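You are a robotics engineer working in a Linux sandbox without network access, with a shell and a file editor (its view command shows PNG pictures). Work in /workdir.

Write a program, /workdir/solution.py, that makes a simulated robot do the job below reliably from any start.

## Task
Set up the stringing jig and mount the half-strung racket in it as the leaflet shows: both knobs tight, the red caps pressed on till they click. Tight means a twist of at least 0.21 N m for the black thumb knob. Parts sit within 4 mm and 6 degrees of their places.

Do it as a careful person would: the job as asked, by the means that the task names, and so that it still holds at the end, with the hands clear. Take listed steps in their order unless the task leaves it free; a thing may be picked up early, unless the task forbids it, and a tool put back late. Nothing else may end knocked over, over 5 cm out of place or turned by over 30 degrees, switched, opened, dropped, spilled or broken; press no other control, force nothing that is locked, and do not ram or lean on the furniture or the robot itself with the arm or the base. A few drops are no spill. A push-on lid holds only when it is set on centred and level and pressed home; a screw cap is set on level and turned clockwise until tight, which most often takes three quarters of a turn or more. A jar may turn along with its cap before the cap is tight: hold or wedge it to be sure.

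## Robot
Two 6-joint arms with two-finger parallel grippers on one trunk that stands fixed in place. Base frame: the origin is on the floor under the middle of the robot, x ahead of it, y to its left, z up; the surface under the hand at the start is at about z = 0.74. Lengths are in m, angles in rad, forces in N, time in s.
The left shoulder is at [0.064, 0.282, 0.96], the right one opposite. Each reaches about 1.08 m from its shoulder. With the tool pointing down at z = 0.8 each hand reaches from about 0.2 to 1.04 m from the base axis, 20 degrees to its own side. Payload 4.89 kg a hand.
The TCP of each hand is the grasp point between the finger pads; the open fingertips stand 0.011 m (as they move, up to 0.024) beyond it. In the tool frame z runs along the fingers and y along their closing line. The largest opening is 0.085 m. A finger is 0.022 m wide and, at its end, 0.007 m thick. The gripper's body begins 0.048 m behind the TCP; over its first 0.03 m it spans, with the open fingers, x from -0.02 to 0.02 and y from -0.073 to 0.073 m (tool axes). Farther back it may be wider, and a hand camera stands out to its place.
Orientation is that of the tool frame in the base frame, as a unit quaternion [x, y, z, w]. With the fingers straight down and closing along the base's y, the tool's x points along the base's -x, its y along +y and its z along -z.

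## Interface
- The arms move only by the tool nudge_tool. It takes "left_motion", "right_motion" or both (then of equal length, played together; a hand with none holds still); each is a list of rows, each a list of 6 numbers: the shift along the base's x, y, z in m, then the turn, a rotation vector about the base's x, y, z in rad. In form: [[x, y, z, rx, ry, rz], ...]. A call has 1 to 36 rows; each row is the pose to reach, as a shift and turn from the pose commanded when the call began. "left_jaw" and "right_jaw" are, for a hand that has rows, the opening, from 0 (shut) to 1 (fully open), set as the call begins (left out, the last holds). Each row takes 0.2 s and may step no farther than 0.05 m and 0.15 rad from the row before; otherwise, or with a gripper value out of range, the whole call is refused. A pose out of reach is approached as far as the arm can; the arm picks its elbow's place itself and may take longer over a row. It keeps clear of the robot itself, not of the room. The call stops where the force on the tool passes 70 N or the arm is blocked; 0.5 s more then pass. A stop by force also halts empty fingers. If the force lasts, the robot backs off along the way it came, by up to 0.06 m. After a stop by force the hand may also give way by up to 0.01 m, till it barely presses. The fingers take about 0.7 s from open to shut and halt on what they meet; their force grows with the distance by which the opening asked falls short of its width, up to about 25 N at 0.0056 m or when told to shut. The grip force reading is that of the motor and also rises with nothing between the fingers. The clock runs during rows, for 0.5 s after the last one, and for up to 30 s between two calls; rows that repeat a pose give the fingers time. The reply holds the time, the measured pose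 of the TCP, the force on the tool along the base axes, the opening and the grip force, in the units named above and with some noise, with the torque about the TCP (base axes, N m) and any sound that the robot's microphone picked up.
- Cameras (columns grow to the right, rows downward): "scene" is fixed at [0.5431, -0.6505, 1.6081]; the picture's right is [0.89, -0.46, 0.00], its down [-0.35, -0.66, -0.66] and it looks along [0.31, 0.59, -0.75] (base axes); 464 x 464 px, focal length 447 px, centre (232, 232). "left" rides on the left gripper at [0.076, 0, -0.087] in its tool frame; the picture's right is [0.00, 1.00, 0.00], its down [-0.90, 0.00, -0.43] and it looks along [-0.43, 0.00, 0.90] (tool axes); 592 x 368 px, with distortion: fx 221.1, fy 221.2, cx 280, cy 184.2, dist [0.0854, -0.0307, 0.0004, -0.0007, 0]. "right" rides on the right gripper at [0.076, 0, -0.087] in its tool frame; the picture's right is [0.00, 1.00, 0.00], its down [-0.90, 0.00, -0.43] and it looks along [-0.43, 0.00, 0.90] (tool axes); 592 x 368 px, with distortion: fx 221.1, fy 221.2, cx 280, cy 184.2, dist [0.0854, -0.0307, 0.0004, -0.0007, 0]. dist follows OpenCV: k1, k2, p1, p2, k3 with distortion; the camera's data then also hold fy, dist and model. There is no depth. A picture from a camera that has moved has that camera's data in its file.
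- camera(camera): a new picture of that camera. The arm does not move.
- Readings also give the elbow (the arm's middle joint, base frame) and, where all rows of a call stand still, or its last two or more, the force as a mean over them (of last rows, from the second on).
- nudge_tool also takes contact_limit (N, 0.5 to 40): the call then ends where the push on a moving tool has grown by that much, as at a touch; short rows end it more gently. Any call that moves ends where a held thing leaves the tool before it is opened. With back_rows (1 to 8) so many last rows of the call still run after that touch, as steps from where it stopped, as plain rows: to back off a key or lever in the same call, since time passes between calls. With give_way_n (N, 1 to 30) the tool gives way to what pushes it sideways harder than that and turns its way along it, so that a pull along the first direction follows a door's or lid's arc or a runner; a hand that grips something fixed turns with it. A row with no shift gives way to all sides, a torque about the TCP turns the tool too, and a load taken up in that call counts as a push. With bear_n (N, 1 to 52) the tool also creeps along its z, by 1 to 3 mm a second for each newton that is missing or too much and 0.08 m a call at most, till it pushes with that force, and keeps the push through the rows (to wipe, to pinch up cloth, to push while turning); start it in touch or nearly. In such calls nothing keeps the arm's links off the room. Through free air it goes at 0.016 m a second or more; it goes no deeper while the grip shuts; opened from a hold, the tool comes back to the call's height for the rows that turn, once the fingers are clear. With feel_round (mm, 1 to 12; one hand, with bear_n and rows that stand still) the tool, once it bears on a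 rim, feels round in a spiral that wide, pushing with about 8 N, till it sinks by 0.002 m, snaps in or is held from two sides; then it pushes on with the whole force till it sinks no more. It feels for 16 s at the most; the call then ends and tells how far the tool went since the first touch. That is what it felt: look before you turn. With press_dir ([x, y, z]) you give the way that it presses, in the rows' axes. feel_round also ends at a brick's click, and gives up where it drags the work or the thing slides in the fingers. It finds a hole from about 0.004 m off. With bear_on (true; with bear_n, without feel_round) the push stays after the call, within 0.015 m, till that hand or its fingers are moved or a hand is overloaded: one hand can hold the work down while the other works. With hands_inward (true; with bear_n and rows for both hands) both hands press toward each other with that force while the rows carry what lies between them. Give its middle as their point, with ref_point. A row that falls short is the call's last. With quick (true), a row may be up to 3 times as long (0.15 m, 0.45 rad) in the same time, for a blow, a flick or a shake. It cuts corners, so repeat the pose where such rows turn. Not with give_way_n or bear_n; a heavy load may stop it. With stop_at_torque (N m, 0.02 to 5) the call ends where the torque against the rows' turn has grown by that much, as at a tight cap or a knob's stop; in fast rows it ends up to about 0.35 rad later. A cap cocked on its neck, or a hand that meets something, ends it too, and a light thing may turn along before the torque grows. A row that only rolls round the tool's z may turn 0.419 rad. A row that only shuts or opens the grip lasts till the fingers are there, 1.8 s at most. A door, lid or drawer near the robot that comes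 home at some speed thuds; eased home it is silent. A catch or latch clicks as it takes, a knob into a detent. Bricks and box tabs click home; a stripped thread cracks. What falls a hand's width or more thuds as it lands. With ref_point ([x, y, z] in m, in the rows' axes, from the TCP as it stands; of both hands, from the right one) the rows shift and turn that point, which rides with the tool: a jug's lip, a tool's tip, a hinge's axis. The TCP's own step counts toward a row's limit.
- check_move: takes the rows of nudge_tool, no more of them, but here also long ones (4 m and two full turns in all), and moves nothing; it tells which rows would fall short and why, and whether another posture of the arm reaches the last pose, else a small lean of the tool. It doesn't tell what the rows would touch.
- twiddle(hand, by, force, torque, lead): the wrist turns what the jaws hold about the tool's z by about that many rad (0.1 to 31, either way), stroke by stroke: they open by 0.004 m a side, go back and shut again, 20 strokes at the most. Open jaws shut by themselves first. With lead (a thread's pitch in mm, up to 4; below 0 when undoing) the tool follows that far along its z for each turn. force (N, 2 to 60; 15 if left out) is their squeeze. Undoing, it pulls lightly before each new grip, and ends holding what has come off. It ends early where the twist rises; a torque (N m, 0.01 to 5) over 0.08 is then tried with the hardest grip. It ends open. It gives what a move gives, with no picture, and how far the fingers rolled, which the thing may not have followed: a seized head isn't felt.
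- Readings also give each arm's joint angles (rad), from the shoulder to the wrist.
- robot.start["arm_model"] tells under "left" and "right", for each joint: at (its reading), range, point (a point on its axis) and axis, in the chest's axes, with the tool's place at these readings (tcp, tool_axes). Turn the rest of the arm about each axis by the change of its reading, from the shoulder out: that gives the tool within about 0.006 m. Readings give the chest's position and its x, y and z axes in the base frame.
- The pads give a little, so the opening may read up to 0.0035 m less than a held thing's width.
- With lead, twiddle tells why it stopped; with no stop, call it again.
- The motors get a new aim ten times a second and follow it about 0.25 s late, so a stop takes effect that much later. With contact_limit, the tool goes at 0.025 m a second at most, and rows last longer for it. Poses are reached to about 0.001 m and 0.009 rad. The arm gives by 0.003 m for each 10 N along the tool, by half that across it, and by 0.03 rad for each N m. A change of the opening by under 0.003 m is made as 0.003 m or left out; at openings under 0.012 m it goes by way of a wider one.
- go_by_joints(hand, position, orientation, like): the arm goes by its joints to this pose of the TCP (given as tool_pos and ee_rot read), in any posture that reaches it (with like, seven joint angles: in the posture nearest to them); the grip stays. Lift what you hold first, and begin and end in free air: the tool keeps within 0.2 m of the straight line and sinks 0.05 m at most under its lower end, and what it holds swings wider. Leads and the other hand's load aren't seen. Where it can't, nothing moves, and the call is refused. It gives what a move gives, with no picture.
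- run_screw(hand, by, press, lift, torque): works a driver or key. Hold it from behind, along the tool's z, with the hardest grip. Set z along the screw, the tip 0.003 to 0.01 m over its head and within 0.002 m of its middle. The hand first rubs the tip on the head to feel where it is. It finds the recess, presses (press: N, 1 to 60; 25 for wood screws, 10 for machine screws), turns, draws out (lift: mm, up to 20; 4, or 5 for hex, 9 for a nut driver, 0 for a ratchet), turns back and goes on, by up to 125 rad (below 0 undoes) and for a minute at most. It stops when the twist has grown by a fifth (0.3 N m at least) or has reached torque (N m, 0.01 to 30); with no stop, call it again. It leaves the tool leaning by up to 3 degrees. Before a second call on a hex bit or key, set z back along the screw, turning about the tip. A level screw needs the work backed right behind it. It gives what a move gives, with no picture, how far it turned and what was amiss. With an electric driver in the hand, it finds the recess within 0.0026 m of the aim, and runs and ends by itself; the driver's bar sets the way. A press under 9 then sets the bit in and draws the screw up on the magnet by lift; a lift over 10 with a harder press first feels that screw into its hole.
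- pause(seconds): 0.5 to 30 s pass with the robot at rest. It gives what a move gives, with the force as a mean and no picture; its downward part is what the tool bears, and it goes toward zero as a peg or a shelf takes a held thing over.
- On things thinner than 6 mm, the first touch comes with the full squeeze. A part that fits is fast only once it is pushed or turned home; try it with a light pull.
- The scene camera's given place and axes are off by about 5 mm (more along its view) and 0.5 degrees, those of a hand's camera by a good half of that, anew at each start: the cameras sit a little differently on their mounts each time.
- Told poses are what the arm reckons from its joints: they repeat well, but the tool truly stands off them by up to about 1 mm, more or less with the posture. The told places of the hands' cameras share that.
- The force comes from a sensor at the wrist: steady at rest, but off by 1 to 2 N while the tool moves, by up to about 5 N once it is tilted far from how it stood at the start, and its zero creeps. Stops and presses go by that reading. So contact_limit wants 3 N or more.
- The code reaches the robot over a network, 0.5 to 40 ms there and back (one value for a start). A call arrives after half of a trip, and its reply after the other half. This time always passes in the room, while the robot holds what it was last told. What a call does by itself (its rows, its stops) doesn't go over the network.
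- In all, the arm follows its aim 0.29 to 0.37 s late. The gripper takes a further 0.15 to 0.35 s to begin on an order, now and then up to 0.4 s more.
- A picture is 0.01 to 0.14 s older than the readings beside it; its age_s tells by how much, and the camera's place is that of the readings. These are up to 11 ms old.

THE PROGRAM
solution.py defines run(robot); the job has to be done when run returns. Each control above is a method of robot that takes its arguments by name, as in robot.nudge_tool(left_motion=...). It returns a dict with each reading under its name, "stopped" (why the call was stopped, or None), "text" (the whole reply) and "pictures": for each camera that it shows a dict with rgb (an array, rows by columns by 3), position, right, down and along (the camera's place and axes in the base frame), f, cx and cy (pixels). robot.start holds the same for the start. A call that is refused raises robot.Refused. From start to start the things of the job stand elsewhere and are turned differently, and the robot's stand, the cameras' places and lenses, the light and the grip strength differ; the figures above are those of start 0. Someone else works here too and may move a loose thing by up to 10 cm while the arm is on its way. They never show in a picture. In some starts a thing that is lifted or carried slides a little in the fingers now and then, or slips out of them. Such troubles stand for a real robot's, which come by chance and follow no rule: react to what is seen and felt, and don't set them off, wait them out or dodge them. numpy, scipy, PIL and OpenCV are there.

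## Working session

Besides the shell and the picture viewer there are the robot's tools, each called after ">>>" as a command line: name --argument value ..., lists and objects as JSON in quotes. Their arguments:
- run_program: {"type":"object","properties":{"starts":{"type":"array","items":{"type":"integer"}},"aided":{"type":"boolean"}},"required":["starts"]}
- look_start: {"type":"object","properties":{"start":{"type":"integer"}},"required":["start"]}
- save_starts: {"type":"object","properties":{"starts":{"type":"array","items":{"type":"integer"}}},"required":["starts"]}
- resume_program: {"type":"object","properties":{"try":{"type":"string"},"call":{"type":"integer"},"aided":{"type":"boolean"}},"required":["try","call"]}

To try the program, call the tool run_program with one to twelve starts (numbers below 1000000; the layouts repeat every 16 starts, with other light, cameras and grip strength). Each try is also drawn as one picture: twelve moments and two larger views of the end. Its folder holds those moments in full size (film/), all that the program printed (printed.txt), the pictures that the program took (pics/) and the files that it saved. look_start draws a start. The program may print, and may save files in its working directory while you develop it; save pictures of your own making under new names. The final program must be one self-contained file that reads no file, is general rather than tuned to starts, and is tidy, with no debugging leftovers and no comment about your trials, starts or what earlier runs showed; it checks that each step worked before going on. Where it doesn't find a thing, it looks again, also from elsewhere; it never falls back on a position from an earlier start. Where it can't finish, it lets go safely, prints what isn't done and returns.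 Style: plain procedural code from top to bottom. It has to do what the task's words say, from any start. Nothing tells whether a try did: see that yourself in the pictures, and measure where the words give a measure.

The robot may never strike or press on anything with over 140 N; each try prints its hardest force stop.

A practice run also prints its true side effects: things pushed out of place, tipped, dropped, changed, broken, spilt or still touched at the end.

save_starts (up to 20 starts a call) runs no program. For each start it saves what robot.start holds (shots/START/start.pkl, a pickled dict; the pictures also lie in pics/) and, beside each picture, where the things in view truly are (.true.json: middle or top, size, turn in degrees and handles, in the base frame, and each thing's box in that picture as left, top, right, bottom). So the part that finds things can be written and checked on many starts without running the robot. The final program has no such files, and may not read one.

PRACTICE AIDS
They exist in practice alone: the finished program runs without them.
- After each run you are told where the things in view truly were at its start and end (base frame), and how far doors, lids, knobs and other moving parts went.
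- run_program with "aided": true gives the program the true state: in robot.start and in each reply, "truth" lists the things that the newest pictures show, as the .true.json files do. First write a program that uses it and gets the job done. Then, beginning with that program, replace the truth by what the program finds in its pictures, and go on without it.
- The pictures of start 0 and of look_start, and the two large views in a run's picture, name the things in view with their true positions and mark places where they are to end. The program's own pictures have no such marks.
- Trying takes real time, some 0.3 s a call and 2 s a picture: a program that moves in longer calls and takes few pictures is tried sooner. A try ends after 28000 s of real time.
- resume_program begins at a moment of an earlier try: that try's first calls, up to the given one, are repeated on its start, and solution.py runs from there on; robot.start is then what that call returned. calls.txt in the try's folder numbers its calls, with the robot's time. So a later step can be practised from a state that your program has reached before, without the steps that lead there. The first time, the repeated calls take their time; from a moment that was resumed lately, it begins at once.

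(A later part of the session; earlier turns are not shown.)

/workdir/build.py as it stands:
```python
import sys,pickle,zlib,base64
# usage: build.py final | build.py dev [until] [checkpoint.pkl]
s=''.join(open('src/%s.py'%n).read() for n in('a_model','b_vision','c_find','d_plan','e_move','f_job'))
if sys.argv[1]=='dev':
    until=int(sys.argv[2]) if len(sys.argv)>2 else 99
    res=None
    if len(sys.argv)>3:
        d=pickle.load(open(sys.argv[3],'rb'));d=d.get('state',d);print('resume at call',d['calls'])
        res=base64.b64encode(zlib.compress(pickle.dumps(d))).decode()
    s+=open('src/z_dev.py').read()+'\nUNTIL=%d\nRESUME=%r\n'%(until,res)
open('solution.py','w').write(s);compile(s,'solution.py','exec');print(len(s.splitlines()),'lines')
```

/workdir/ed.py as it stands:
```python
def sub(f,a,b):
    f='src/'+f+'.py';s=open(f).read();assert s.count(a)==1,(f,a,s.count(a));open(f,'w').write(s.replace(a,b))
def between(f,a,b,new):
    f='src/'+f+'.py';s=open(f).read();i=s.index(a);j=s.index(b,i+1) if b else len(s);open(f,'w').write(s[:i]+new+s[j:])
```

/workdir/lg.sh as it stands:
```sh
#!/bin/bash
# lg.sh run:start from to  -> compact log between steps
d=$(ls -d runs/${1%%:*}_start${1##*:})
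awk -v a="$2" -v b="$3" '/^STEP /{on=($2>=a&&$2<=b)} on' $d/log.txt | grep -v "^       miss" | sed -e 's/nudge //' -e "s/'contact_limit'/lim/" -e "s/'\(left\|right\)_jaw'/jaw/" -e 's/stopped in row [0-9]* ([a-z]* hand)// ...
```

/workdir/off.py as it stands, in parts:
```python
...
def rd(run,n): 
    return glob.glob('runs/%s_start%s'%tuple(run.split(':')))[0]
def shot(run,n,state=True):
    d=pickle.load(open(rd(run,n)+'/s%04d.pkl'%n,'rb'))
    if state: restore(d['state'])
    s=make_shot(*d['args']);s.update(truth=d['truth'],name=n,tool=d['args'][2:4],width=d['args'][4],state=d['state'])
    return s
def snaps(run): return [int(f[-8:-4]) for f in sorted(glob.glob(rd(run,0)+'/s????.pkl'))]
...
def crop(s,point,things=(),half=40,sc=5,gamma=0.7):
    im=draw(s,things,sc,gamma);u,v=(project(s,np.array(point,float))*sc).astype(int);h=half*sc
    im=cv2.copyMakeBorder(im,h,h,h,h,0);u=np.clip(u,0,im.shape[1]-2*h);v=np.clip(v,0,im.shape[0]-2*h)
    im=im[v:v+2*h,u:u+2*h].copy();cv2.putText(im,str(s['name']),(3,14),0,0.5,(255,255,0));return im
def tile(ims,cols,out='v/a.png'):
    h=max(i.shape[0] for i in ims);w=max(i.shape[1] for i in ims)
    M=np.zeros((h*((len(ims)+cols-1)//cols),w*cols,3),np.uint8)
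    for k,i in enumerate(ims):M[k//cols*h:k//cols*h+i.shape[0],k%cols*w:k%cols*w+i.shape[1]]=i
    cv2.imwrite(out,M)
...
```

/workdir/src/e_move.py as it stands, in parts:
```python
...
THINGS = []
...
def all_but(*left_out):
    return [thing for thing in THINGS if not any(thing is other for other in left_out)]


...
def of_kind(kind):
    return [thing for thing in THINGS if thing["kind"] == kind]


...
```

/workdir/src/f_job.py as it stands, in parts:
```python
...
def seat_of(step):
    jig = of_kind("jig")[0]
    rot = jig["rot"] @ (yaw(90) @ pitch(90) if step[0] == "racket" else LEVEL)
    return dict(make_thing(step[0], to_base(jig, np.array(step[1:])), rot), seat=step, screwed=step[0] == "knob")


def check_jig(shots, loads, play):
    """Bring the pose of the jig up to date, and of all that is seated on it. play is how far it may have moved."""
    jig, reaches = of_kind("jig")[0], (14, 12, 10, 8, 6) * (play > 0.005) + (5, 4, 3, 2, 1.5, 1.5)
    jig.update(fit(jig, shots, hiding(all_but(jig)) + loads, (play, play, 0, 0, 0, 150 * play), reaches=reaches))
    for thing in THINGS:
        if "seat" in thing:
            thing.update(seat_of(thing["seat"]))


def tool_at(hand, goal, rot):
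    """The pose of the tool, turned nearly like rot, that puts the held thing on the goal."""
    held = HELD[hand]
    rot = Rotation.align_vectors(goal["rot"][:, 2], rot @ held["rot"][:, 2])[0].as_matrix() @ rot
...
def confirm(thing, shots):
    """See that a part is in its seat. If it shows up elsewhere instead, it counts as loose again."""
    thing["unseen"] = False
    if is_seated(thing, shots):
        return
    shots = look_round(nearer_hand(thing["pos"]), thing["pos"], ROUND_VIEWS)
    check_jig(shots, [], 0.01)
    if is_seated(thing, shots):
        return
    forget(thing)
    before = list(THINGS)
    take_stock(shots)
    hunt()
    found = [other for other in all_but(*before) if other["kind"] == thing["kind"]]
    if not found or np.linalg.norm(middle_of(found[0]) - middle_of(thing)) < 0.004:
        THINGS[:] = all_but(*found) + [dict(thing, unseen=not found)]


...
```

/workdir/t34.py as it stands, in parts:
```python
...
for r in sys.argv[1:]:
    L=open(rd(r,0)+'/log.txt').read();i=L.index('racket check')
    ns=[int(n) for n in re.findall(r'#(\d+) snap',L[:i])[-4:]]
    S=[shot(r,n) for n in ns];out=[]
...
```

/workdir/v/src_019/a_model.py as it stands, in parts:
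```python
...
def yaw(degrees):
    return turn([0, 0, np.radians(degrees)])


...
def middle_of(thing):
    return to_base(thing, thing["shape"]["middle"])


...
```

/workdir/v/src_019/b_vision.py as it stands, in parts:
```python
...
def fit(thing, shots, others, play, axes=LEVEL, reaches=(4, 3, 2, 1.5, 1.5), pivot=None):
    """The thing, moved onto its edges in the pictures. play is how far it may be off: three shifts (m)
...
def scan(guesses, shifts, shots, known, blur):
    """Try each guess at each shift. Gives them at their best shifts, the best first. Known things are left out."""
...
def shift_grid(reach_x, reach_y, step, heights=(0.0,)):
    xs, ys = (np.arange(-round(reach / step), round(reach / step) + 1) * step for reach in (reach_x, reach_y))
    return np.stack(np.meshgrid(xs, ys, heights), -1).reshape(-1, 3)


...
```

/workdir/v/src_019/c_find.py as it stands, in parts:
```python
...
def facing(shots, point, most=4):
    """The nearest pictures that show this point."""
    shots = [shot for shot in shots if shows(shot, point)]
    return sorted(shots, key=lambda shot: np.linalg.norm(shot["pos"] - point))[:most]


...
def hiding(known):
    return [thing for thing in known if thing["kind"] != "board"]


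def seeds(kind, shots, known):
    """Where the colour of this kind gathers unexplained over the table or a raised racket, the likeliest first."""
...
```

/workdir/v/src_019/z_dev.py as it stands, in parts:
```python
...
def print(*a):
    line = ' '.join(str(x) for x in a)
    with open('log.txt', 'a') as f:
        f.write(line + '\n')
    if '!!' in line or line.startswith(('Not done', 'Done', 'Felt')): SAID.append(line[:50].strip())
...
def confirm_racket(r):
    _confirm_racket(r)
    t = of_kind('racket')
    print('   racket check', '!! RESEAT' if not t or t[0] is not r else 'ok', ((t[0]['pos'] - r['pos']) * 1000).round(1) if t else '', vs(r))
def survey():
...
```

```bash
cd /workdir && cat off.py; cat > t35.py <<'EOF'
from off import *
import re
# wide refit of the jig from the round views
def trial(r, ns, perturb):
    S=[shot(r,n) for n in ns]
    jig=of_kind('jig')[0]; p0,r0=jig['pos'].copy(),jig['rot'].copy()
    res=[]
    for d,a in perturb:
        jig['pos'],jig['rot']=p0+np.r_[d,0]/1000,yaw(a)@r0
        for t in THINGS:
            if 'seat' in t: t.update(seat_of(t['seat']))
        check_jig(S,[],0.01)
        res.append('%s %.2f'%(((jig['pos']-p0)*1000).round(1)[:2],np.degrees((jig['rot']@r0.T)[1,0])))
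    print(r,ns,' | '.join(res),flush=True)
P=[((0,0),0),((10,0),0),((0,-10),0),((-8,6),2),((5,12),-3),((15,-5),3)]
trial('019:87',[319,321,323,325],P)
trial('019:87',[349,351,353,355],P)
for r in ('019:84','019:85','019:91','019:92'):
    L=open(rd(r,0)+'/log.txt').read();i=L.index('racket check')
    trial(r,[int(n) for n in re.findall(r'#(\d+) snap',L[:i])[-4:]],P)
EOF
python t35.py
```

```text
import os;os.environ['OPENBLAS_NUM_THREADS']='1'
import pickle,sys,time,glob
exec(''.join(open('src/%s.py'%n).read() for n in('a_model','b_vision','c_find','d_plan','e_move','f_job')))
np.set_printoptions(precision=4,suppress=True,linewidth=170)
NAMES={'cap':'red','spool':'purple','awl':'yellow','side post':'blue side','shaft rest':'green','clamp':'brass','disc':'white','knob':'black','end post':'silver','racket':'half','jig':'stringing'}
def restore(s):
    fat = lambda t: t and dict(t, shape=t.get('shape') or SHAPES[t['kind']])
    THINGS[:] = [fat(t) for t in s['things']]
    HELD.update({h: fat(t) for h, t in s['held'].items()})
    MOUNT.update(s['mount']); CAST.update(s['cast']); ROOM.update(s['room'])
def rd(run,n): 
    return glob.glob('runs/%s_start%s'%tuple(run.split(':')))[0]
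def shot(run,n,state=True):
    d=pickle.load(open(rd(run,n)+'/s%04d.pkl'%n,'rb'))
    if state: restore(d['state'])
    s=make_shot(*d['args']);s.update(truth=d['truth'],name=n,tool=d['args'][2:4],width=d['args'][4],state=d['state'])
    return s
def snaps(run): return [int(f[-8:-4]) for f in sorted(glob.glob(rd(run,0)+'/s????.pkl'))]
def draw(s,things,sc=2,gamma=0.8):
    im=cv2.resize(np.clip(255*(s['image'][:,:,::-1]/255)**gamma*np.where(s['free'],1,0.8)[...,None],0,255).astype(np.uint8),None,fx=sc,fy=sc,interpolation=cv2.INTER_CUBIC)
    for t in things:
        P,_=outline(t,viewpoint(s)[0]);P=P[unhidden(s,P,[o for o in things if o is not t])]
        for u,v in project(s,P): cv2.circle(im,(int((u+.5)*sc),int((v+.5)*sc)),1 if sc>3 else 0,(0,255,0),-1)
    return im
def crop(s,point,things=(),half=40,sc=5,gamma=0.7):
    im=draw(s,things,sc,gamma);u,v=(project(s,np.array(point,float))*sc).astype(int);h=half*sc
    im=cv2.copyMakeBorder(im,h,h,h,h,0);u=np.clip(u,0,im.shape[1]-2*h);v=np.clip(v,0,im.shape[0]-2*h)
    im=im[v:v+2*h,u:u+2*h].copy();cv2.putText(im,str(s['name']),(3,14),0,0.5,(255,255,0));return im
def tile(ims,cols,out='v/a.png'):
    h=max(i.shape[0] for i in ims);w=max(i.shape[1] for i in ims)
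    M=np.zeros((h*((len(ims)+cols-1)//cols),w*cols,3),np.uint8)
    for k,i in enumerate(ims):M[k//cols*h:k//cols*h+i.shape[0],k%cols*w:k%cols*w+i.shape[1]]=i
    cv2.imwrite(out,M)
def true(s,kind,near):
    c=[x for x in s['truth'] or [] if x['name'].startswith(NAMES[kind])]
    x=min(c,key=lambda x:np.linalg.norm(x['centre']-np.array(near))) if c else None
    return x if x and np.linalg.norm(x['centre']-np.array(near))<0.03 else None
def loadof(s):
    h=s['hand'];p,R=s['tool'];return carried(h,p,R)
019:87 [319, 321, 323, 325] [-8.8 -3.8] -1.08 | [13.4 -3.6] -0.57 | [-8.8 -4. ] -1.10 | [-8.8 -3.9] -1.08 | [ 3.8 -3. ] -3.92 | [13.5 -2.3] 1.14
019:87 [349, 351, 353, 355] [-0.1 -9.6] 0.86 | [-0.1 -9.5] 0.88 | [-0.1 -9.6] 0.86 | [-0.5 -9.6] 0.94 | [0.5 7.1] 0.73 | [10.6 -3.3] 4.93
019:84 [265, 267, 269, 271] [0.8 1.3] 0.15 | [0.8 1.3] 0.16 | [0.8 1.4] 0.16 | [0.7 1.3] 0.16 | [0.8 1.3] 0.14 | [11.5 -1.2] 3.39
019:85 [220, 222, 224, 226] [-0.7  1.4] 0.10 | [-0.7  1.4] 0.05 | [-0.8  1.3] 0.10 | [-0.9  1.4] 0.12 | [-0.7  1.4] 0.06 | [16.5  1.1] 4.65
019:91 [290, 292, 294, 296] [0.8 2.1] -0.11 | [0.8 2.1] -0.07 | [0.8 2. ] -0.09 | [0.8 2.1] -0.10 | [0.8 2. ] -0.11 | [11.6  1. ] 2.80
019:92 [245, 247, 249, 251] [-0.  -0.2] -0.11 | [-0.1 -0.2] -0.12 | [-0.  -0.1] -0.11 | [-0.1 -0.1] -0.10 | [-0.1 -0.1] -0.13 | [11.8 -1.5] 3.28
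```

```bash
cd /workdir && python - <<'EOF'
from ed import *
sub('f_job','''    """Bring the pose of the jig up to date, and of all that is seated on it. play is how far it may have moved."""
    jig, reaches = of_kind("jig")[0], (14, 12, 10, 8, 6) * (play > 0.005) + (5, 4, 3, 2, 1.5, 1.5)
    jig.update(fit(jig, shots, hiding(all_but(jig)) + loads, (play, play, 0, 0, 0, 150 * play), reaches=reaches))
    for thing in THINGS:
        if "seat" in thing:
            thing.update(seat_of(thing["seat"]))
''','''    """Bring the pose of the jig up to date, and of all that is seated on it. play is how far it may have moved."""
    jig = of_kind("jig")[0]
    if play > 0.005 and shots:
        guesses = [dict(jig, rot=yaw(angle) @ jig["rot"]) for angle in range(-6, 7)]
        jig.update(scan(guesses, shift_grid(play, play, 0.003), shots, [], 3)[0])
    jig.update(fit(jig, shots, hiding(all_but(jig)) + loads, (play, play, 0, 0, 0, 150 * play),
                   reaches=(5, 4, 3, 2, 1.5, 1.5)))
    for thing in THINGS:
        if "seat" in thing:
            thing.update(seat_of(thing["seat"]))
''')
sub('f_job','check_jig(shots, [], 0.01)','check_jig(shots, [], 0.03)')
EOF
sed -i 's/check_jig(S,\[\],0.01)/check_jig(S,[],0.03)/' t35.py; time python t35.py
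```

```text
019:87 [319, 321, 323, 325] [-8.8 -3.8] -1.09 | [-8.8 -3.8] -1.10 | [-8.8 -4. ] -1.10 | [-8.8 -3.9] -1.08 | [-7.3 -3.9] -1.14 | [-8.8 -3.8] -1.10
019:87 [349, 351, 353, 355] [-0.2 -9.6] 0.87 | [-0.2 -9.5] 0.88 | [-0.2 -9.6] 0.87 | [-0.4 -9.6] 0.93 | [ 0.1 -9.4] 0.99 | [-0.4 -9.3] 0.95
019:84 [265, 267, 269, 271] [0.8 1.3] 0.15 | [0.8 1.3] 0.16 | [0.8 1.4] 0.16 | [0.8 1.3] 0.15 | [0.8 1.3] 0.15 | [0.9 1.3] 0.19
019:85 [220, 222, 224, 226] [-0.7  1.4] 0.10 | [-0.7  1.4] 0.05 | [-0.8  1.3] 0.11 | [-0.9  1.4] 0.11 | [-0.7  1.4] 0.07 | [-0.7  1.4] 0.04
019:91 [290, 292, 294, 296] [0.8 2.1] -0.11 | [0.8 2.1] -0.07 | [0.8 2. ] -0.09 | [0.8 2.1] -0.10 | [0.8 2.1] -0.09 | [0.9 2.1] -0.07
019:92 [245, 247, 249, 251] [-0.  -0.2] -0.11 | [-0.1 -0.2] -0.12 | [-0.  -0.1] -0.11 | [-0.1 -0.1] -0.10 | [-0.1 -0.2] -0.12 | [-0.  -0.1] -0.13
real	0m51.599s
user	0m53.418s
sys	0m2.888s
```

```bash
cd /workdir && python build.py dev && cp -r src v/src_020
```

```text
2040 lines
```

>>> run_program --starts '[96,97,98,99,102,104]'

```text
start 96: the program ran to its end; ended at 1679 s after 606 calls; force stops 0; side effects: none; picture: runs/020_start96/film.png
truly, at the start (base frame, m): stringing jig base middle [0.858, -0.011, 0.793], turned -90.0 degrees; silver end post middle [0.768, -0.215, 0.78], turned -90.0 degrees; white clamp disc middle [0.971, 0.523, 0.754], turned -144.0 degrees; silver end post middle [0.843, -0.327, 0.759], turned -85.0 degrees; white clamp disc middle [0.958, 0.453, 0.754], turned -90.0 degrees; blue side post middle [0.708, -0.206, 0.787], turned -90.0 degrees; blue side post middle [0.708, -0.262, 0.787], turned -90.0 degrees; blue side post middle [0.708, -0.318, 0.787], turned -90.0 degrees; blue side post middle [0.842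, -0.4, 0.754], turned 86.0 degrees; brass string clamp middle [0.651, -0.22, 0.777], turned -90.0 degrees; brass string clamp middle [0.723, -0.396, 0.777], turned 59.0 degrees; green shaft rest middle [0.88, -0.354, 0.768], turned 9.0 degrees; purple string spool middle [0.885, 0.324, 0.761], turned -90.0 degrees; yellow setting awl middle [0.955, 0.305, 0.801], turned -90.0 degrees; half-strung racket middle [0.685, 0.19, 0.751], turned -7.0 degrees; black thumb knob middle [0.93, 0.384, 0.76], turned 47.0 degrees
truly, at the end (base frame, m): stringing jig base middle [0.856, -0.012, 0.793], turned -90.0 degrees; silver end post middle [0.858, 0.145, 0.788], turned -56.0 degrees; white clamp disc middle [0.857, 0.146, 0.827], turned -113.0 degrees; silver end post middle [0.856, -0.076, 0.788], turned -35.0 degrees; white clamp disc middle [0.856, -0.076, 0.827], turned 148.0 degrees; blue side post middle [0.95, 0.109, 0.795], turned -6.0 degrees; blue side post middle [0.947, -0.036, 0.795], turned -10.0 degrees; blue side post middle [0.765, 0.111, 0.795], turned -61.0 degrees; blue side post middle [0.765, -0.036, 0.795], turned 74.0 degrees; brass string clamp middle [0.835, 0.071, 0.785], turned -90.0 degrees; brass string clamp middle [0.879, 0.0, 0.785], turned 90.0 degrees; green shaft rest middle [0.855, -0.25, 0.784], turned 49.0 degrees; purple string spool middle [0.796, 0.208, 0.769], turned -121.0 degrees; yellow setting awl middle [0.92, 0.206, 0.809], turned -91.0 degrees; half-strung racket middle [0.856, -0.171, 0.816], turned 0.0 degrees; black thumb knob middle [0.856, -0.076, 0.845], turned 26.0 degrees
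!! HUNT clamp; !! NOT PICKED end post; left to go 6.7 !! NOT SUNK clamp; left to go 6.7 !! NOT SUNK clamp; left to go 7.0 !! NOT SUNK clamp; !! NOT PLACED clamp; !! NOT PLACED cap; Done: every part is in its place. 4288s

start 97: the program ran to its end; ended at 1246 s after 458 calls; force stops 0; side effects: none; picture: runs/020_start97/film.png
truly, at the start (base frame, m): stringing jig base middle [0.858, -0.011, 0.793], turned -90.0 degrees; silver end post middle [0.768, -0.215, 0.78], turned -90.0 degrees; white clamp disc middle [0.979, 0.547, 0.754], turned 57.0 degrees; silver end post middle [0.863, -0.362, 0.772], turned 157.0 degrees; white clamp disc middle [0.958, 0.453, 0.754], turned -90.0 degrees; blue side post middle [0.708, -0.206, 0.787], turned -90.0 degrees; blue side post middle [0.708, -0.262, 0.787], turned -90.0 degrees; blue side post middle [0.708, -0.318, 0.787], turned -90.0 degrees; blue side post middle [0.708, -0.374, 0.787], turned -90.0 degrees; brass string clamp middle [0.633, -0.224, 0.777], turned 70.0 degrees; brass string clamp middle [0.651, -0.3, 0.777], turned -90.0 degrees; green shaft rest middle [0.765, -0.351, 0.776], turned -177.0 degrees; purple string spool middle [0.996, 0.356, 0.759], turned 2.0 degrees; yellow setting awl middle [0.955, 0.305, 0.801], turned -90.0 degrees; half-strung racket middle [0.685, 0.19, 0.751], turned -7.0 degrees; black thumb knob middle [0.934, 0.372, 0.76], turned -18.0 degrees
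truly, at the end (base frame, m): stringing jig base middle [0.858, -0.011, 0.793], turned -90.0 degrees; silver end post middle [0.858, 0.147, 0.788], turned -58.0 degrees; white clamp disc middle [0.857, 0.147, 0.827], turned 85.0 degrees; silver end post middle [0.858, -0.075, 0.788], turned 177.0 degrees; white clamp disc middle [0.858, -0.076, 0.827], turned 164.0 degrees; blue side post middle [0.95, 0.111, 0.795], turned -61.0 degrees; blue side post middle [0.766, 0.111, 0.795], turned -130.0 degrees; blue side post middle [0.767, -0.035, 0.795], turned -70.0 degrees; blue side post middle [0.949, -0.035, 0.795], turned -90.0 degrees; brass string clamp middle [0.835, 0.071, 0.785], turned 90.0 degrees; brass string clamp middle [0.88, 0.001, 0.785], turned -90.0 degrees; green shaft rest middle [0.858, -0.25, 0.784], turned -168.0 degrees; purple string spool middle [0.795, 0.208, 0.769], turned -28.0 degrees; yellow setting awl middle [0.919, 0.207, 0.809], turned -90.0 degrees; half-strung racket middle [0.858, -0.171, 0.816], turned 0.0 degrees; black thumb knob middle [0.858, 0.147, 0.845], turned -29.0 degrees
Done: every part is in its place. 2936s

start 98: the program ran to its end; ended at 606 s after 235 calls; force stops 0; side effects: none; picture: runs/020_start98/film.png
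truly, at the start (base frame, m): stringing jig base middle [0.858, -0.011, 0.793], turned -90.0 degrees; silver end post middle [0.768, -0.215, 0.78], turned -90.0 degrees; white clamp disc middle [0.958, 0.529, 0.754], turned -90.0 degrees; silver end post middle [0.861, -0.314, 0.772], turned 59.0 degrees; white clamp disc middle [0.958, 0.453, 0.754], turned -90.0 degrees; blue side post middle [0.708, -0.206, 0.787], turned -90.0 degrees; blue side post middle [0.708, -0.262, 0.787], turned -90.0 degrees; blue side post middle [0.708, -0.318, 0.787], turned -90.0 degrees; blue side post middle [0.711, -0.364, 0.787], turned 101.0 degrees; brass string clamp middle [0.651, -0.22, 0.777], turned -90.0 degrees; brass string clamp middle [0.651, -0.3, 0.777], turned -90.0 degrees; green shaft rest middle [0.768, -0.365, 0.776], turned -90.0 degrees; purple string spool middle [0.891, 0.315, 0.761], turned 96.0 degrees; yellow setting awl middle [0.955, 0.305, 0.801], turned -90.0 degrees; half-strung racket middle [0.685, 0.19, 0.751], turned -7.0 degrees; black thumb knob middle [0.955, 0.377, 0.76], turned 180.0 degrees
truly, at the end (base frame, m): stringing jig base middle [0.858, -0.011, 0.793], turned -90.0 degrees; silver end post middle [0.768, -0.215, 0.78], turned -90.0 degrees; white clamp disc middle [0.958, 0.529, 0.754], turned -90.0 degrees; silver end post middle [0.861, -0.314, 0.772], turned 59.0 degrees; white clamp disc middle [0.958, 0.453, 0.754], turned -90.0 degrees; blue side post middle [0.708, -0.206, 0.787], turned -90.0 degrees; blue side post middle [0.708, -0.262, 0.787], turned -90.0 degrees; blue side post middle [0.708, -0.318, 0.787], turned -90.0 degrees; blue side post middle [0.711, -0.364, 0.787], turned 101.0 degrees; brass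 string clamp middle [0.651, -0.22, 0.777], turned -90.0 degrees; brass string clamp middle [0.651, -0.3, 0.777], turned -90.0 degrees; green shaft rest middle [0.768, -0.365, 0.776], turned -90.0 degrees; purple string spool middle [0.891, 0.315, 0.761], turned 96.0 degrees; yellow setting awl middle [0.955, 0.305, 0.801], turned -90.0 degrees; half-strung racket middle [0.685, 0.19, 0.751], turned -7.0 degrees; black thumb knob middle [0.955, 0.377, 0.76], turned 180.0 degrees
 !! HUNT side post clamp; !! NOT PICKED end post; !! HUNT side post clamp; !! NOT PICKED end post; !! HUNT clamp; !! NOT PICKED end post; !! HUNT side post clamp; !! NOT PICKED end post; !! HUNT clamp; !! NOT PICKED end post; !! HUNT side post clamp; !! NOT PICKED end post; !! HUNT clamp; !! NOT PICKED end post; !! HUNT side post clamp; !! NOT PICKED end post; !! HUNT clamp; !! NOT PICKED end post; !! STEP FAILED ('end post', 0.0, 0.111, 0.016); Not done: end post, end post, side post, side post 1189s

start 99: the program ran to its end; ended at 1136 s after 473 calls; force stops 0; side effects: none; picture: runs/020_start99/film.png
truly, at the start (base frame, m): stringing jig base middle [0.858, -0.011, 0.793], turned -90.0 degrees; silver end post middle [0.768, -0.215, 0.78], turned -90.0 degrees; white clamp disc middle [0.958, 0.529, 0.754], turned -90.0 degrees; silver end post middle [0.846, -0.349, 0.772], turned -42.0 degrees; white clamp disc middle [0.93, 0.434, 0.754], turned 29.0 degrees; blue side post middle [0.712, -0.185, 0.787], turned 174.0 degrees; blue side post middle [0.708, -0.262, 0.787], turned -90.0 degrees; blue side post middle [0.631, -0.274, 0.787], turned 157.0 degrees; blue side post middle [0.708, -0.34, 0.787], turned -89.0 degrees; brass string clamp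 middle [0.651, -0.22, 0.777], turned -90.0 degrees; brass string clamp middle [0.612, -0.337, 0.774], turned -177.0 degrees; green shaft rest middle [0.781, -0.354, 0.776], turned 17.0 degrees; purple string spool middle [0.873, 0.305, 0.761], turned -90.0 degrees; yellow setting awl middle [0.955, 0.305, 0.801], turned -90.0 degrees; half-strung racket middle [0.685, 0.19, 0.751], turned -7.0 degrees; black thumb knob middle [0.986, 0.368, 0.76], turned -122.0 degrees
truly, at the end (base frame, m): stringing jig base middle [0.857, -0.011, 0.793], turned -90.0 degrees; silver end post middle [0.857, 0.147, 0.788], turned -58.0 degrees; white clamp disc middle [0.958, 0.529, 0.754], turned -90.0 degrees; silver end post middle [0.857, -0.076, 0.788], turned -34.0 degrees; white clamp disc middle [0.93, 0.434, 0.754], turned 29.0 degrees; blue side post middle [0.95, 0.11, 0.795], turned -177.0 degrees; blue side post middle [0.948, -0.036, 0.795], turned -50.0 degrees; blue side post middle [0.766, -0.035, 0.795], turned 148.0 degrees; blue side post middle [0.765, 0.111, 0.795], turned -59.0 degrees; brass string clamp middle [0.686, -0.076, 0.759], turned -11.0 degrees; brass string clamp middle [0.835, 0.07, 0.785], turned -91.0 degrees; green shaft rest middle [0.857, -0.25, 0.784], turned 28.0 degrees; purple string spool middle [0.873, 0.305, 0.761], turned -90.0 degrees; yellow setting awl middle [0.955, 0.305, 0.801], turned -90.0 degrees; half-strung racket middle [0.679, 0.191, 0.751], turned -8.0 degrees; black thumb knob middle [0.986, 0.368, 0.76], turned -122.0 degrees
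!! HUNT clamp; !! NOT PLACED clamp; !! HUNT clamp; !! HUNT clamp; !! HUNT clamp; !! HUNT clamp; !! HUNT clamp; !! HUNT clamp; !! STEP FAILED ('clamp', 0.022, -0.035, 0.016); Not done: clamp, racket, disc, disc, knob, knob, c 2242s

start 102: the program ran to its end; ended at 1328 s after 478 calls; force stops 0; side effects: none; picture: runs/020_start102/film.png
truly, at the start (base frame, m): stringing jig base middle [0.858, -0.011, 0.793], turned -90.0 degrees; silver end post middle [0.866, -0.314, 0.772], turned -113.0 degrees; white clamp disc middle [0.968, 0.513, 0.754], turned 167.0 degrees; silver end post middle [0.763, -0.282, 0.78], turned -90.0 degrees; white clamp disc middle [0.999, 0.297, 0.751], turned -94.0 degrees; blue side post middle [0.703, -0.198, 0.787], turned -90.0 degrees; blue side post middle [0.703, -0.254, 0.787], turned -90.0 degrees; blue side post middle [0.703, -0.31, 0.787], turned -90.0 degrees; blue side post middle [0.787, -0.391, 0.787], turned 49.0 degrees; brass string clamp middle [0.633, -0.189, 0.777], turned -163.0 degrees; brass string clamp middle [0.63, -0.282, 0.777], turned 88.0 degrees; green shaft rest middle [0.824, -0.376, 0.753], turned -117.0 degrees; purple string spool middle [0.873, 0.305, 0.761], turned -90.0 degrees; yellow setting awl middle [0.955, 0.305, 0.801], turned -90.0 degrees; half-strung racket middle [0.685, 0.19, 0.751], turned -7.0 degrees; black thumb knob middle [0.953, 0.417, 0.76], turned 164.0 degrees
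truly, at the end (base frame, m): stringing jig base middle [0.858, -0.011, 0.793], turned -90.0 degrees; silver end post middle [0.858, -0.075, 0.788], turned -102.0 degrees; white clamp disc middle [0.858, -0.076, 0.827], turned 27.0 degrees; silver end post middle [0.858, 0.146, 0.788], turned -60.0 degrees; white clamp disc middle [0.858, 0.147, 0.827], turned 5.0 degrees; blue side post middle [0.951, 0.11, 0.795], turned -61.0 degrees; blue side post middle [0.767, -0.035, 0.795], turned -69.0 degrees; blue side post middle [0.766, 0.11, 0.795], turned -100.0 degrees; blue side post middle [0.949, -0.035, 0.795], turned 70.0 degrees; brass string clamp middle [0.836, 0.071, 0.785], turned -90.0 degrees; brass string clamp middle [0.88, 0.001, 0.785], turned 90.0 degrees; green shaft rest middle [0.858, -0.249, 0.784], turned -74.0 degrees; purple string spool middle [0.796, 0.208, 0.769], turned -120.0 degrees; yellow setting awl middle [0.919, 0.208, 0.809], turned -122.0 degrees; half-strung racket middle [0.858, -0.171, 0.816], turned 0.0 degrees; black thumb knob middle [0.858, 0.147, 0.845], turned 114.0 degrees
Done: every part is in its place. 3101s

start 104: the program ran to its end; ended at 804 s after 278 calls; force stops 0; side effects: none; picture: runs/020_start104/film.png
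truly, at the start (base frame, m): stringing jig base middle [0.858, -0.011, 0.793], turned -90.0 degrees; silver end post middle [0.768, -0.215, 0.78], turned -90.0 degrees; white clamp disc middle [0.97, 0.536, 0.754], turned -87.0 degrees; silver end post middle [0.845, -0.331, 0.772], turned 33.0 degrees; white clamp disc middle [0.974, 0.46, 0.754], turned -87.0 degrees; blue side post middle [0.708, -0.206, 0.787], turned -90.0 degrees; blue side post middle [0.708, -0.262, 0.787], turned -90.0 degrees; blue side post middle [0.708, -0.318, 0.787], turned -90.0 degrees; blue side post middle [0.708, -0.374, 0.787], turned -90.0 degrees; brass string clamp middle [0.614, -0.208, 0.774], turned 170.0 degrees; brass string clamp middle [0.651, -0.3, 0.777], turned -90.0 degrees; green shaft rest middle [0.785, -0.362, 0.776], turned -84.0 degrees; purple string spool middle [0.895, 0.308, 0.761], turned -87.0 degrees; yellow setting awl middle [0.977, 0.312, 0.801], turned -87.0 degrees; half-strung racket middle [0.685, 0.19, 0.751], turned -7.0 degrees; black thumb knob middle [0.997, 0.396, 0.76], turned -70.0 degrees
truly, at the end (base frame, m): stringing jig base middle [0.858, -0.011, 0.793], turned -90.0 degrees; silver end post middle [0.858, 0.147, 0.788], turned -53.0 degrees; white clamp disc middle [0.97, 0.536, 0.754], turned -87.0 degrees; silver end post middle [0.858, -0.075, 0.788], turned 43.0 degrees; white clamp disc middle [0.974, 0.46, 0.754], turned -87.0 degrees; blue side post middle [0.708, -0.206, 0.787], turned -90.0 degrees; blue side post middle [0.708, -0.262, 0.787], turned -90.0 degrees; blue side post middle [0.708, -0.318, 0.787], turned -90.0 degrees; blue side post middle [0.708, -0.374, 0.787], turned -90.0 degrees; brass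 string clamp middle [0.614, -0.208, 0.774], turned 170.0 degrees; brass string clamp middle [0.651, -0.3, 0.777], turned -90.0 degrees; green shaft rest middle [0.785, -0.362, 0.776], turned -84.0 degrees; purple string spool middle [0.895, 0.308, 0.761], turned -87.0 degrees; yellow setting awl middle [0.977, 0.312, 0.801], turned -87.0 degrees; half-strung racket middle [0.685, 0.19, 0.751], turned -7.0 degrees; black thumb knob middle [0.997, 0.396, 0.76], turned -70.0 degrees
 HUNT clamp; !! NOT PICKED side post; !! HUNT clamp; !! NOT PICKED side post; !! HUNT clamp; !! NOT PICKED side post; !! HUNT clamp; !! NOT PICKED side post; !! HUNT clamp; !! NOT PICKED side post; !! HUNT clamp; !! NOT PICKED side post; !! HUNT clamp; !! NOT PICKED side post; !! HUNT clamp; !! NOT PICKED side post; !! HUNT clamp; !! NOT PICKED side post; !! HUNT clamp; !! NOT PICKED side post; !! STEP FAILED ('side post', 0.0921, 0.075, 0.016); Not done: side post, side post, side post, side po 1617s
```

```bash
cd /workdir; grep SURVEY runs/020_start*/log.txt | cut -c1-330; ./lg.sh 020:98 0 0 190 | head -90
```

```text
runs/020_start102/log.txt:SURVEY {'front': np.float64(0.5800000000000001), 'wall': np.float64(0.6280000000000012)} missing {} jig0 leaf0 boar0 boar0 clot0 rack67 cap89 cap87 spoo85 cap81 knob71 cap68 disc66 knob66 shaf65 side60 awl58 end 56 end 53 side50 disc48 side48 clam46 side43 clam42 awl 0 279s
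runs/020_start104/log.txt:SURVEY {'front': np.float64(0.5800000000000001), 'wall': np.float64(0.6280000000000012)} missing {} jig0 leaf0 boar0 boar0 clot0 rack58 cap79 spoo78 shaf76 cap74 cap74 cap73 end 67 end 66 knob64 side63 disc61 knob59 clam58 side58 disc56 side56 awl52 side51 clam45 awl 0 306s
runs/020_start96/log.txt:SURVEY {'front': np.float64(0.5800000000000001), 'wall': np.float64(0.6280000000000012)} missing {} jig0 leaf0 boar0 boar0 clot0 rack60 cap83 cap83 cap74 spoo71 disc65 cap64 shaf63 disc60 knob60 knob57 side57 end 54 awl47 end 44 side43 clam43 clam42 side41 side40 awl 0 419s
runs/020_start97/log.txt:SURVEY {'front': np.float64(0.5800000000000001), 'wall': np.float64(0.6320000000000012)} missing {} jig0 leaf0 boar0 boar0 clot0 rack71 cap91 cap89 cap87 cap84 shaf79 spoo74 disc71 end 66 clam65 disc64 end 63 side61 knob60 side57 side55 clam54 knob53 awl53 side52 awl 0 244s
runs/020_start98/log.txt:SURVEY {'front': np.float64(0.5800000000000001), 'wall': np.float64(0.6280000000000012)} missing {} jig0 leaf0 boar0 boar0 clot0 rack53 cap83 cap80 shaf78 cap76 end 70 spoo68 side65 cap64 clam64 knob63 end 62 clam61 side61 side60 knob59 disc59 side56 disc52 awl49 awl 0 278s
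runs/020_start99/log.txt:SURVEY {'front': np.float64(0.5840000000000001), 'wall': np.float64(0.6280000000000012)} missing {} jig0 leaf0 boar0 boar0 clot0 rack65 cap81 cap79 cap71 spoo70 cap65 knob63 disc63 knob62 shaf60 disc59 side53 awl53 end 49 side49 end 48 side44 clam44 clam43 side42 awl 0 315s
STEP 0 ('end post', 0.0, .111, .016) after call 40, 278s (moves 83, cam 35)
PICK end post at [ .7665 -.2153 .7808] lean 0 by left tilt 15 cost 0.4 to ('end post', 0.0, .111, .016)
 #41 t106 l n16 {jaw: .565} -> [ .7652 -.2142 .9073] w.0483 F[0.3 0.3 0.2] 
 #42 snap left
 shown end post 0.53 views 1.0 lean 0.0 
 shown shaft rest 0.28 views 1.0 lean 0.0 
 shown end post 0.31 views 1.0 lean 0.0 
 shown end post 0.52 views 1.0 lean 0.0 
 shown side post 0.11 views 0.8 lean 0.0 
 shown clamp 0.16 views 0.7 lean 0.0 
 shown clamp 0.31 views 0.7 lean 0.0 
 shown clamp 0.21 views 1.0 lean 0.0 
 shown side post 0.16 views 0.9 lean 0.0 
 shown side post 0.22 views 1.0 lean 0.0 
 shown side post 0.12 views 1.0 lean 0.0 
!! HUNT clamp [ .6493 -.2198 .777 ]
 #43 t114 l n18 -> [.4206 .3599 1.0598] w.0483 F[ 0. -0.3 0. ] 
 #44 t116 r n10 {jaw: 1.0} -> [ .589 -.2799 .9201] w.0851 F[-0.2 0. -1. ] 
 #45 snap right
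 #46 t120 r n15 {jaw: 1.0} -> [ .6997 -.2804 .9202] w.0851 F[-0.5 0.4 -0.1] 
 #47 snap right
 #48 t124 r n16 {jaw: 1.0} -> [ .6994 -.159 .9203] w.0851 F[0.3 0.5 0.3] 
 #49 snap right
 #50 t128 r n14 {jaw: 1.0} -> [ .5888 -.1606 .9198] w.0851 F[ 0.5 0.1 -0.5] 
 #51 snap right
 shown end post 0.45 views 2.8 lean 0.0 
 after hunt {}
 !! NOT PICKED end post score 0.42 
PICK end post at [ .7683 -.214 .7808] lean 0 by left tilt 15 cost 0.4 to ('end post', 0.0, .111, .016)
 #52 t135 r n9 -> [ 0.42 -.3595 1.0598] w.0851 F[ 0.4 0.4 -0.9] 
 #53 t139 l n18 {jaw: .565} -> [ .7673 -.2131 .9071] w.0483 F[ 0.6 0.3 -0.1] 
 #54 snap left
 shown end post 0.50 views 1.0 lean 0.0 
 shown shaft rest 0.25 views 1.0 lean 0.0 
 shown end post 0.31 views 1.0 lean 0.0 
 shown end post 0.51 views 1.0 lean 0.0 
 shown side post 0.11 views 0.8 lean 0.0 
 shown clamp 0.23 views 1.0 lean 0.0 
 shown side post 0.14 views 0.9 lean 0.0 
 shown side post 0.18 views 1.0 lean 0.0 
 shown side post 0.14 views 1.0 lean 0.0 
 shown clamp 0.08 views 0.6 lean 0.0 
 shown clamp 0.22 views 0.7 lean 0.0 
!! HUNT clamp [ .6497 -.2203 .777 ]
 #55 t146 l n18 -> [.4201 .3598 1.0601] w.0483 F[ 0.3 0.1 -0.4] 
 #56 t148 r n10 {jaw: 1.0} -> [ .5897 -.2801 .9203] w.0851 F[ 0.1 0.3 -0.4] 
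 #57 snap right
 #58 t152 r n15 {jaw: 1.0} -> [ .6999 -.2803 .9203] w.0851 F[-0.1 0.9 -0.3] 
 #59 snap right
 #60 t156 r n16 {jaw: 1.0} -> [ .6991 -.1608 .9197] w.0851 F[ 0.1 -0.3 0.1] 
 #61 snap right
 #62 t160 r n14 {jaw: 1.0} -> [ .5901 -.1605 .9198] w.0851 F[ 1. 0.5 -0.4] 
 #63 snap right
 shown end post 0.41 views 2.8 lean 0.0 
 after hunt {}
 !! NOT PICKED end post score 0.40 
PICK end post at [ .7682 -.214 .7808] lean 0 by left tilt 15 cost 0.4 to ('end post', 0.0, .111, .016)
 #64 t167 r n9 -> [ .4201 -.3596 1.0606] w.0851 F[ 1. -0.3 -0.9] 
 #65 t171 l n18 {jaw: .565} -> [ .7669 -.2127 .9075] w.0483 F[0. 0.2 0.1] 
 #66 snap left
 shown end post 0.51 views 1.0 lean 0.0 
 shown shaft rest 0.25 views 1.0 lean 0.0 
 shown end post 0.29 views 1.0 lean 0.0 
 shown end post 0.51 views 1.0 lean 0.0 
 shown side post 0.12 views 0.8 lean 0.0 
 shown clamp 0.23 views 1.0 lean 0.0 
 shown side post 0.16 views 0.9 lean 0.0 
 shown side post 0.21 views 1.0 lean 0.0 
 shown side post 0.10 views 1.0 lean 0.0 
 shown clamp 0.12 views 0.7 lean 0.0 
 shown clamp 0.41 views 0.7 lean 0.0 
 #67 t175 l n4 -> [ .7681 -.2134 .8491] w.0483 F[0.3 0.2 0.4] 
 #68 snap left
 shown end post 0.48 views 1.0 lean 0.0 
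 shown end post 0.22 views 1.0 lean 0.0 
 shown end post 0.55 views 1.0 lean 0.0 
 shown side post 0.11 views 0.6 lean 0.0 
 shown clamp 0.22 views 1.0 lean 0.0 
 shown clamp 0.50 views 1.0 lean 0.0 
 shown side post 0.15 views 0.8 lean 0.0 
 shown side post 0.14 views 1.0 lean 0.0 
 shown side post 0.10 views 0.9 lean 0.0 
 shown clamp 0.16 views 0.8 lean 0.0 
 shown clamp 0.22 views 0.7 lean 0.0 
!! HUNT clamp [ .6496 -.2204 .777 ]
 #69 t179 l n5 -> [ .768 -.2133 .9073] w.0483 F[0.3 0.4 0.2] 
 #70 t183 l n18 -> [.4202 .3598 1.0601] w.0483 F[-0.1 0.2 0.3] 
 #71 t186 r n10 {jaw: 1.0} -> [ .5892 -.2807 .9192] w.0851 F[ 0.1 0.1 -0.1] 
 #72 snap right
 #73 t190 r n15 {jaw: 1.0} -> [ 0.7 -.2803 .9205] w.0851 F[ 0.3 1.1 -1. ] 
```

```bash
cd /workdir && ./lg.sh 020:104 2 2 190 | head -70; echo ==========; ./lg.sh 020:99 7 8 190 | grep -v "snap\| {jaw: 1.0}" | head -110
```

```text
STEP 2 ('side post', .0921, .075, .016) after call 76, 502s (moves 254, cam 57)
PICK side post at [ .7072 -.206 .7877] lean 0 by left tilt 15 cost 0.4 to ('side post', .0921, .075, .016)
 #77 t194 r n15 -> [ .4199 -.3598 1.0602] w.0489 F[0.3 1.1 0.2] 
 #78 t199 l n17 {jaw: .424} -> [ .7057 -.205 .9072] w.0360 F[0.2 0.2 0.2] 
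 #79 snap left
 shown side post 0.66 views 1.0 lean 0.0 
 shown side post 0.25 views 0.6 lean 0.0 
 shown clamp 0.31 views 1.0 lean 0.0 
 shown side post 0.32 views 0.9 lean 0.0 
 shown side post 0.62 views 0.9 lean 0.0 
 shown side post 0.25 views 1.0 lean 0.0 
 shown side post 0.67 views 1.0 lean 0.0 
 shown clamp 0.22 views 1.0 lean 17.6 
 shown clamp 0.31 views 1.0 lean 18.1 
!! HUNT clamp [ .6128 -.2095 .7752]
 #80 t204 l n17 -> [.4204 0.36 1.0601] w.0360 F[0.6 0. 0. ] 
 #81 t207 r n11 {jaw: 1.0} -> [ .5526 -.2695 0.92 ] w.0852 F[-0.1 0.6 -0.3] 
 #82 snap right
 #83 t211 r n15 {jaw: 1.0} -> [ .663 -.2695 .9202] w.0852 F[ 0.5 0.6 -0.1] 
 #84 snap right
 #85 t216 r n16 {jaw: 1.0} -> [ .6627 -.1495 .9198] w.0852 F[0. 0.9 0.1] 
 #86 snap right
 #87 t220 r n14 {jaw: 1.0} -> [ .5534 -.1491 .9201] w.0852 F[-0.1 0. 0.1] 
 #88 snap right
 shown side post 0.50 views 3.3 lean 0.0 
 shown side post 0.70 views 3.6 lean 0.0 
 shown side post 0.74 views 3.1 lean 0.0 
 after hunt {}
 !! NOT PICKED side post score 0.45 
PICK side post at [ .7088 -.205 .7877] lean 0 by left tilt 15 cost 0.4 to ('side post', .0921, .075, .016)
 #89 t236 r n9 -> [ 0.42 -.3602 1.0596] w.0852 F[-0.1 1.6 0.2] 
 #90 t240 l n17 {jaw: .424} -> [ .7076 -.2043 .9069] w.0360 F[-0.1 0.1 0.6] 
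 #91 snap left
 shown side post 0.61 views 1.0 lean 0.0 
 shown side post 0.25 views 0.6 lean 0.0 
 shown clamp 0.31 views 1.0 lean 0.0 
 shown side post 0.30 views 0.9 lean 0.0 
 shown side post 0.64 views 0.9 lean 0.0 
 shown side post 0.25 views 1.0 lean 0.0 
 shown side post 0.68 views 1.0 lean 0.0 
 shown clamp 0.26 views 1.0 lean 16.5 
 #92 t243 l n4 -> [ .7076 -.2042 .8639] w.0360 F[0.5 0. 1. ] 
 #93 snap left
 shown side post 0.57 views 1.0 lean 0.0 
 shown clamp 0.26 views 1.0 lean 0.0 
 shown side post 0.25 views 0.3 lean 0.0 
 shown side post 0.21 views 0.6 lean 0.0 
 shown clamp 0.18 views 1.0 lean 16.5 
 shown clamp 0.32 views 1.0 lean 15.7 
!! HUNT clamp [ .6131 -.2081 .7756]
 #94 t246 l n4 -> [ .7075 -.2039 .9076] w.0360 F[ 0.6 -0.2 -0.1] 
 #95 t250 l n17 -> [.4197 .3599 1.0597] w.0360 F[ 0.3 -0.5 0.1] 
 #96 t253 r n11 {jaw: 1.0} -> [ .5529 -.2681 .9202] w.0852 F[ 0.2 -0.1 0.5] 
 #97 snap right
 #98 t257 r n15 {jaw: 1.0} -> [ .6636 -.2683 0.92 ] w.0852 F[-0.2 1.2 0.9] 
 #99 snap right
 #100 t261 r n16 {jaw: 1.0} -> [ .6626 -.1482 .9201] w.0852 F[0.1 0.9 0.5] 
 #101 snap right
 #102 t265 r n14 {jaw: 1.0} -> [ .5531 -.1483 .9201] w.0852 F[0.5 1.1 0.6] 
 #103 snap right
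 shown side post 0.42 views 3.3 lean 0.0 
 shown side post 0.68 views 3.6 lean 0.0 
 shown side post 0.73 views 3.2 lean 0.0 
 after hunt {}
 !! NOT PICKED side post score 0.52 
PICK side post at [ .7086 -.2046 .7877] lean 0 by left tilt 15 cost 0.4 to ('side post', .0921, .075, .016)
 #104 t281 r n9 -> [ .4199 -.3591 1.0595] w.0852 F[0.5 0.7 0.1] 
 #105 t285 l n17 {jaw: .424} -> [ .7077 -.2027 .907 ] w.0360 F[ 0.5 -0.2 0.3] 
 #106 snap left
 shown side post 0.59 views 1.0 lean 0.0 
==========
STEP 7 ('clamp', -.022, .035, .016) after call 166, 932s (moves 608, cam 100)
PICK clamp at [ .6488 -.2208 .777 ] lean 0 by left tilt 8 cost 0.2 to ('clamp', -.022, .035, .016)
 #167 t393 r n13 -> [ .4201 -.3593 1.0598] w.0384 F[ 0.5 -0.1 -0.3] 
 #168 t397 l n17 {jaw: .447} -> [ .6475 -.2206 .9033] w.0368 F[0.7 0.5 0.6] 
 shown clamp 0.71 views 1.0 lean 0.0 
 shown clamp 0.36 views 1.0 lean 17.2 
 #170 t399 l n5 -> [ .6493 -.2213 .8422] w.0364 F[0.7 0. 0.6] 
 shown clamp 0.58 views 1.0 lean 0.0 
 shown clamp 0.37 views 1.0 lean 17.2 
 #172 t401 l n3 -> [ .6498 -0.22 .8424] w.0368 F[ 0.6 -0.1 0.6] 
 #173 t404 l n10 {lim: 5} -> [ .6489 -.2199 .8058] w.0364 F[0.8 0.2 0.3] 
 #174 t406 l n4 {jaw: 0.0} -> [ .6489 -0.22 .8059] w.0300 F[0.7 0.1 0.7] 
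 picked score 0.60 
 carry 25 25 25 25 25 25 25 25 17 33 33 47 63 79 87 79 63 47 39 39 40 via [ .751 -.1587 .8227]
 #175 t411 l n23 -> [ .8129 -.0331 .8786] w.0000 F[0.2 0.4 0.2] : the held thing left the tool
 #176 t413 l n4 {jaw: .447} -> [ .8129 -.033 .8786] w.0379 F[ 0.2 -0.1 0.1] 
 #177 t415 l n4 -> [ .813 -.0328 .9087] w.0379 F[0.6 0.4 0. ] 
!! HUNT clamp [ .8129 -.0331 .8786]
 #178 t419 l n16 -> [.4196 .3592 1.06 ] w.0379 F[ 0.2 -0.3 0.6] 
 #187 t459 r n15 -> [ .4197 -.3598 1.06 ] w.0848 F[0.5 0. 0. ] 
 #206 t490 l n15 -> [.4194 .3601 1.0595] w.0853 F[0.7 0.8 0.5] 
 after hunt {'clamp': 1}
 !! NOT PLACED clamp 
PICK clamp at [ .6117 -.3378 .7745] lean 17 by right tilt 15 cost 0.7 to ('clamp', -.022, .035, .016)
 #227 t555 r n17 {jaw: .259} -> [ .6016 -.3414 .9147] w.0220 F[ 0. 1.5 -1.2] 
 shown clamp 0.50 views 1.0 lean 15.2 
 #229 t557 r n5 -> [ .6032 -.3424 .8391] w.0220 F[ 0. 1.2 -0.4] 
 shown clamp 0.57 views 1.0 lean 15.1 
 #231 t559 r n3 -> [ .6028 -.3434 .8411] w.0220 F[ 0.5 1.3 -0.5] 
 #232 t562 r n10 {lim: 5} -> [ .6015 -.3398 .8032] w.0220 F[ 0.2 1. -0.7] 
 #233 t564 r n4 {jaw: 0.0} -> [ .6013 -.3398 .8035] w.0140 F[0.4 0.9 0.6] 
 picked score 0.35 
 carry 19 19 23 25 25 25 25 25 25 25 25 25 25 25 25 32 33 33 47 47 52 52 46 39 40 40 40 via [ .7212 -.2369 .8275]
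 #234 t572 r n29 -> [.8312 .0681 .8392] w.0140 F[ 0. 0.3 -1. ] 
 load moved [-0.3 -0.1 -0.3] mm [ 0.6 -0.3 -0.2] deg like 0.57 
 jig moved [ 0.4 -0.7] mm at [.8546 .0349 0.74 ] yaw 0.28
 #236 t574 r n4 -> [.8334 .0684 .8303] w.0140 F[ 0.1 0.3 -0.8] 
 load moved [ 0.3 -0.1 0.3] mm [ 0.3 0.2 -0.2] deg like 0.60 
 jig moved [-0.1 -0. ] mm at [.8545 .0349 0.74 ] yaw 0.29
 #238 t575 r n4 -> [.8332 .0674 .8298] w.0140 F[ 0.1 0.4 -1.3] 
 #239 t578 r n10 {lim: 4} -> [.8331 .0677 .8237] w.0140 F[0.5 0.7 0.3] : TOUCH
 #240 t579 r n5 {lim: 6} -> [.8333 .0678 .8235] w.0140 F[0.8 0.6 1. ] : TOUCH
 #241 t584 r n3 {'bear_n': 9, 'feel_round': 3} -> [.8349 .0681 .8159] w.0140 F[0.9 0.6 1.3] : it sank and bears again, or is held from two sides
 | the right tool went since the first touch: [.0016, .0003, -.0073]
 left to go -0.2 
 #242 t586 r n4 {jaw: .259} -> [.8349 .0681 .816 ] w.0224 F[ 0.3 0.2 -0.2] 
 #243 t588 r n7 -> [.8353 .0682 .9068] w.0224 F[ 0.2 -0.1 -0.8] 
 shown clamp 0.46 views 0.9 lean 0.8 
 placed 
STEP 8 ('clamp', .022, -.035, .016) after call 244, 1316s (moves 873, cam 154)
!! HUNT clamp None
 #245 t593 r n18 -> [ 0.42 -.3598 1.0597] w.0224 F[1. 0. 0.1] 
 #264 t625 l n16 -> [.4196 .3601 1.0598] w.0853 F[1. 0.4 0.3] 
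 after hunt {'clamp': 1}
!! HUNT clamp None
 #283 t681 r n12 -> [ .4203 -.3593 1.0604] w.0853 F[ 0.8 -0.3 0. ] 
 #302 t713 l n16 -> [0.42 .3599 1.0597] w.0853 F[0.7 0.3 0.1] 
 after hunt {'clamp': 1}
!! HUNT clamp None
 #321 t767 r n12 -> [ .4196 -.3597 1.0604] w.0853 F[ 0.6 0.4 -0.2] 
 #340 t799 l n16 -> [.4201 .3595 1.0601] w.0853 F[ 1.1 0. -0.2] 
 after hunt {'clamp': 1}
!! HUNT clamp None
 #359 t859 r n12 -> [ .4205 -.3598 1.0604] w.0853 F[ 0.9 0. -0.2] 
 #378 t891 l n16 -> [.4197 .3601 1.0599] w.0853 F[0.9 0.9 0.5] 
 after hunt {'clamp': 1}
!! HUNT clamp None
 #397 t951 r n12 -> [ .4205 -.3596 1.0597] w.0853 F[ 0.8 0. -0.2] 
 #416 t984 l n16 -> [.4196 .3602 1.0593] w.0853 F[1.2 0. 0.4] 
 after hunt {'clamp': 1}
!! HUNT clamp None
 #435 t1044 r n12 -> [ .4201 -.3597 1.0595] w.0853 F[ 0.6 -0.4 -0.2] 
 #454 t1076 l n16 -> [.4198 0.36 1.059 ] w.0853 F[1. 0.3 0.6] 
 after hunt {'clamp': 1}
!! STEP FAILED ('clamp', .022, -.035, .016)
 #473 t1136 r n12 -> [ .4203 -.3594 1.0599] w.0853 F[ 0.6 0. -0.4] 
Not done: clamp, racket, disc, disc, knob, knob, cap, cap, cap, cap, awl, spool
```

```bash
cd /workdir && cat > t36.py <<'EOF'
from off import *
r='020:99'
ns=[n for n in snaps(r) if 245<n<283]
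S=[shot(r,n) for n in ns]
p=np.array([0.686,-0.076,0.759])
V=facing(S,p,8)
print([v['name'] for v in V],[round(np.linalg.norm(v['pos']-p),3) for v in V])
tile([crop(v,p,[t for t in THINGS if t['kind']=='racket'],half=45,sc=4) for v in V],4)
t=of_kind('racket')[0];print(t['pos'],middle_of(t))
print(seeds('clamp',S,THINGS)[:8])
EOF
python t36.py
```

```text
[282, 266, 270, 280, 255, 278] [np.float64(0.289), np.float64(0.294), np.float64(0.294), np.float64(0.295), np.float64(0.341), np.float64(0.409)]
[0.7103 0.3946 0.7471] [0.6844 0.1891 0.7506]
[[ 0.708 -0.08   0.755]
 [ 0.676 -0.076  0.755]]
```

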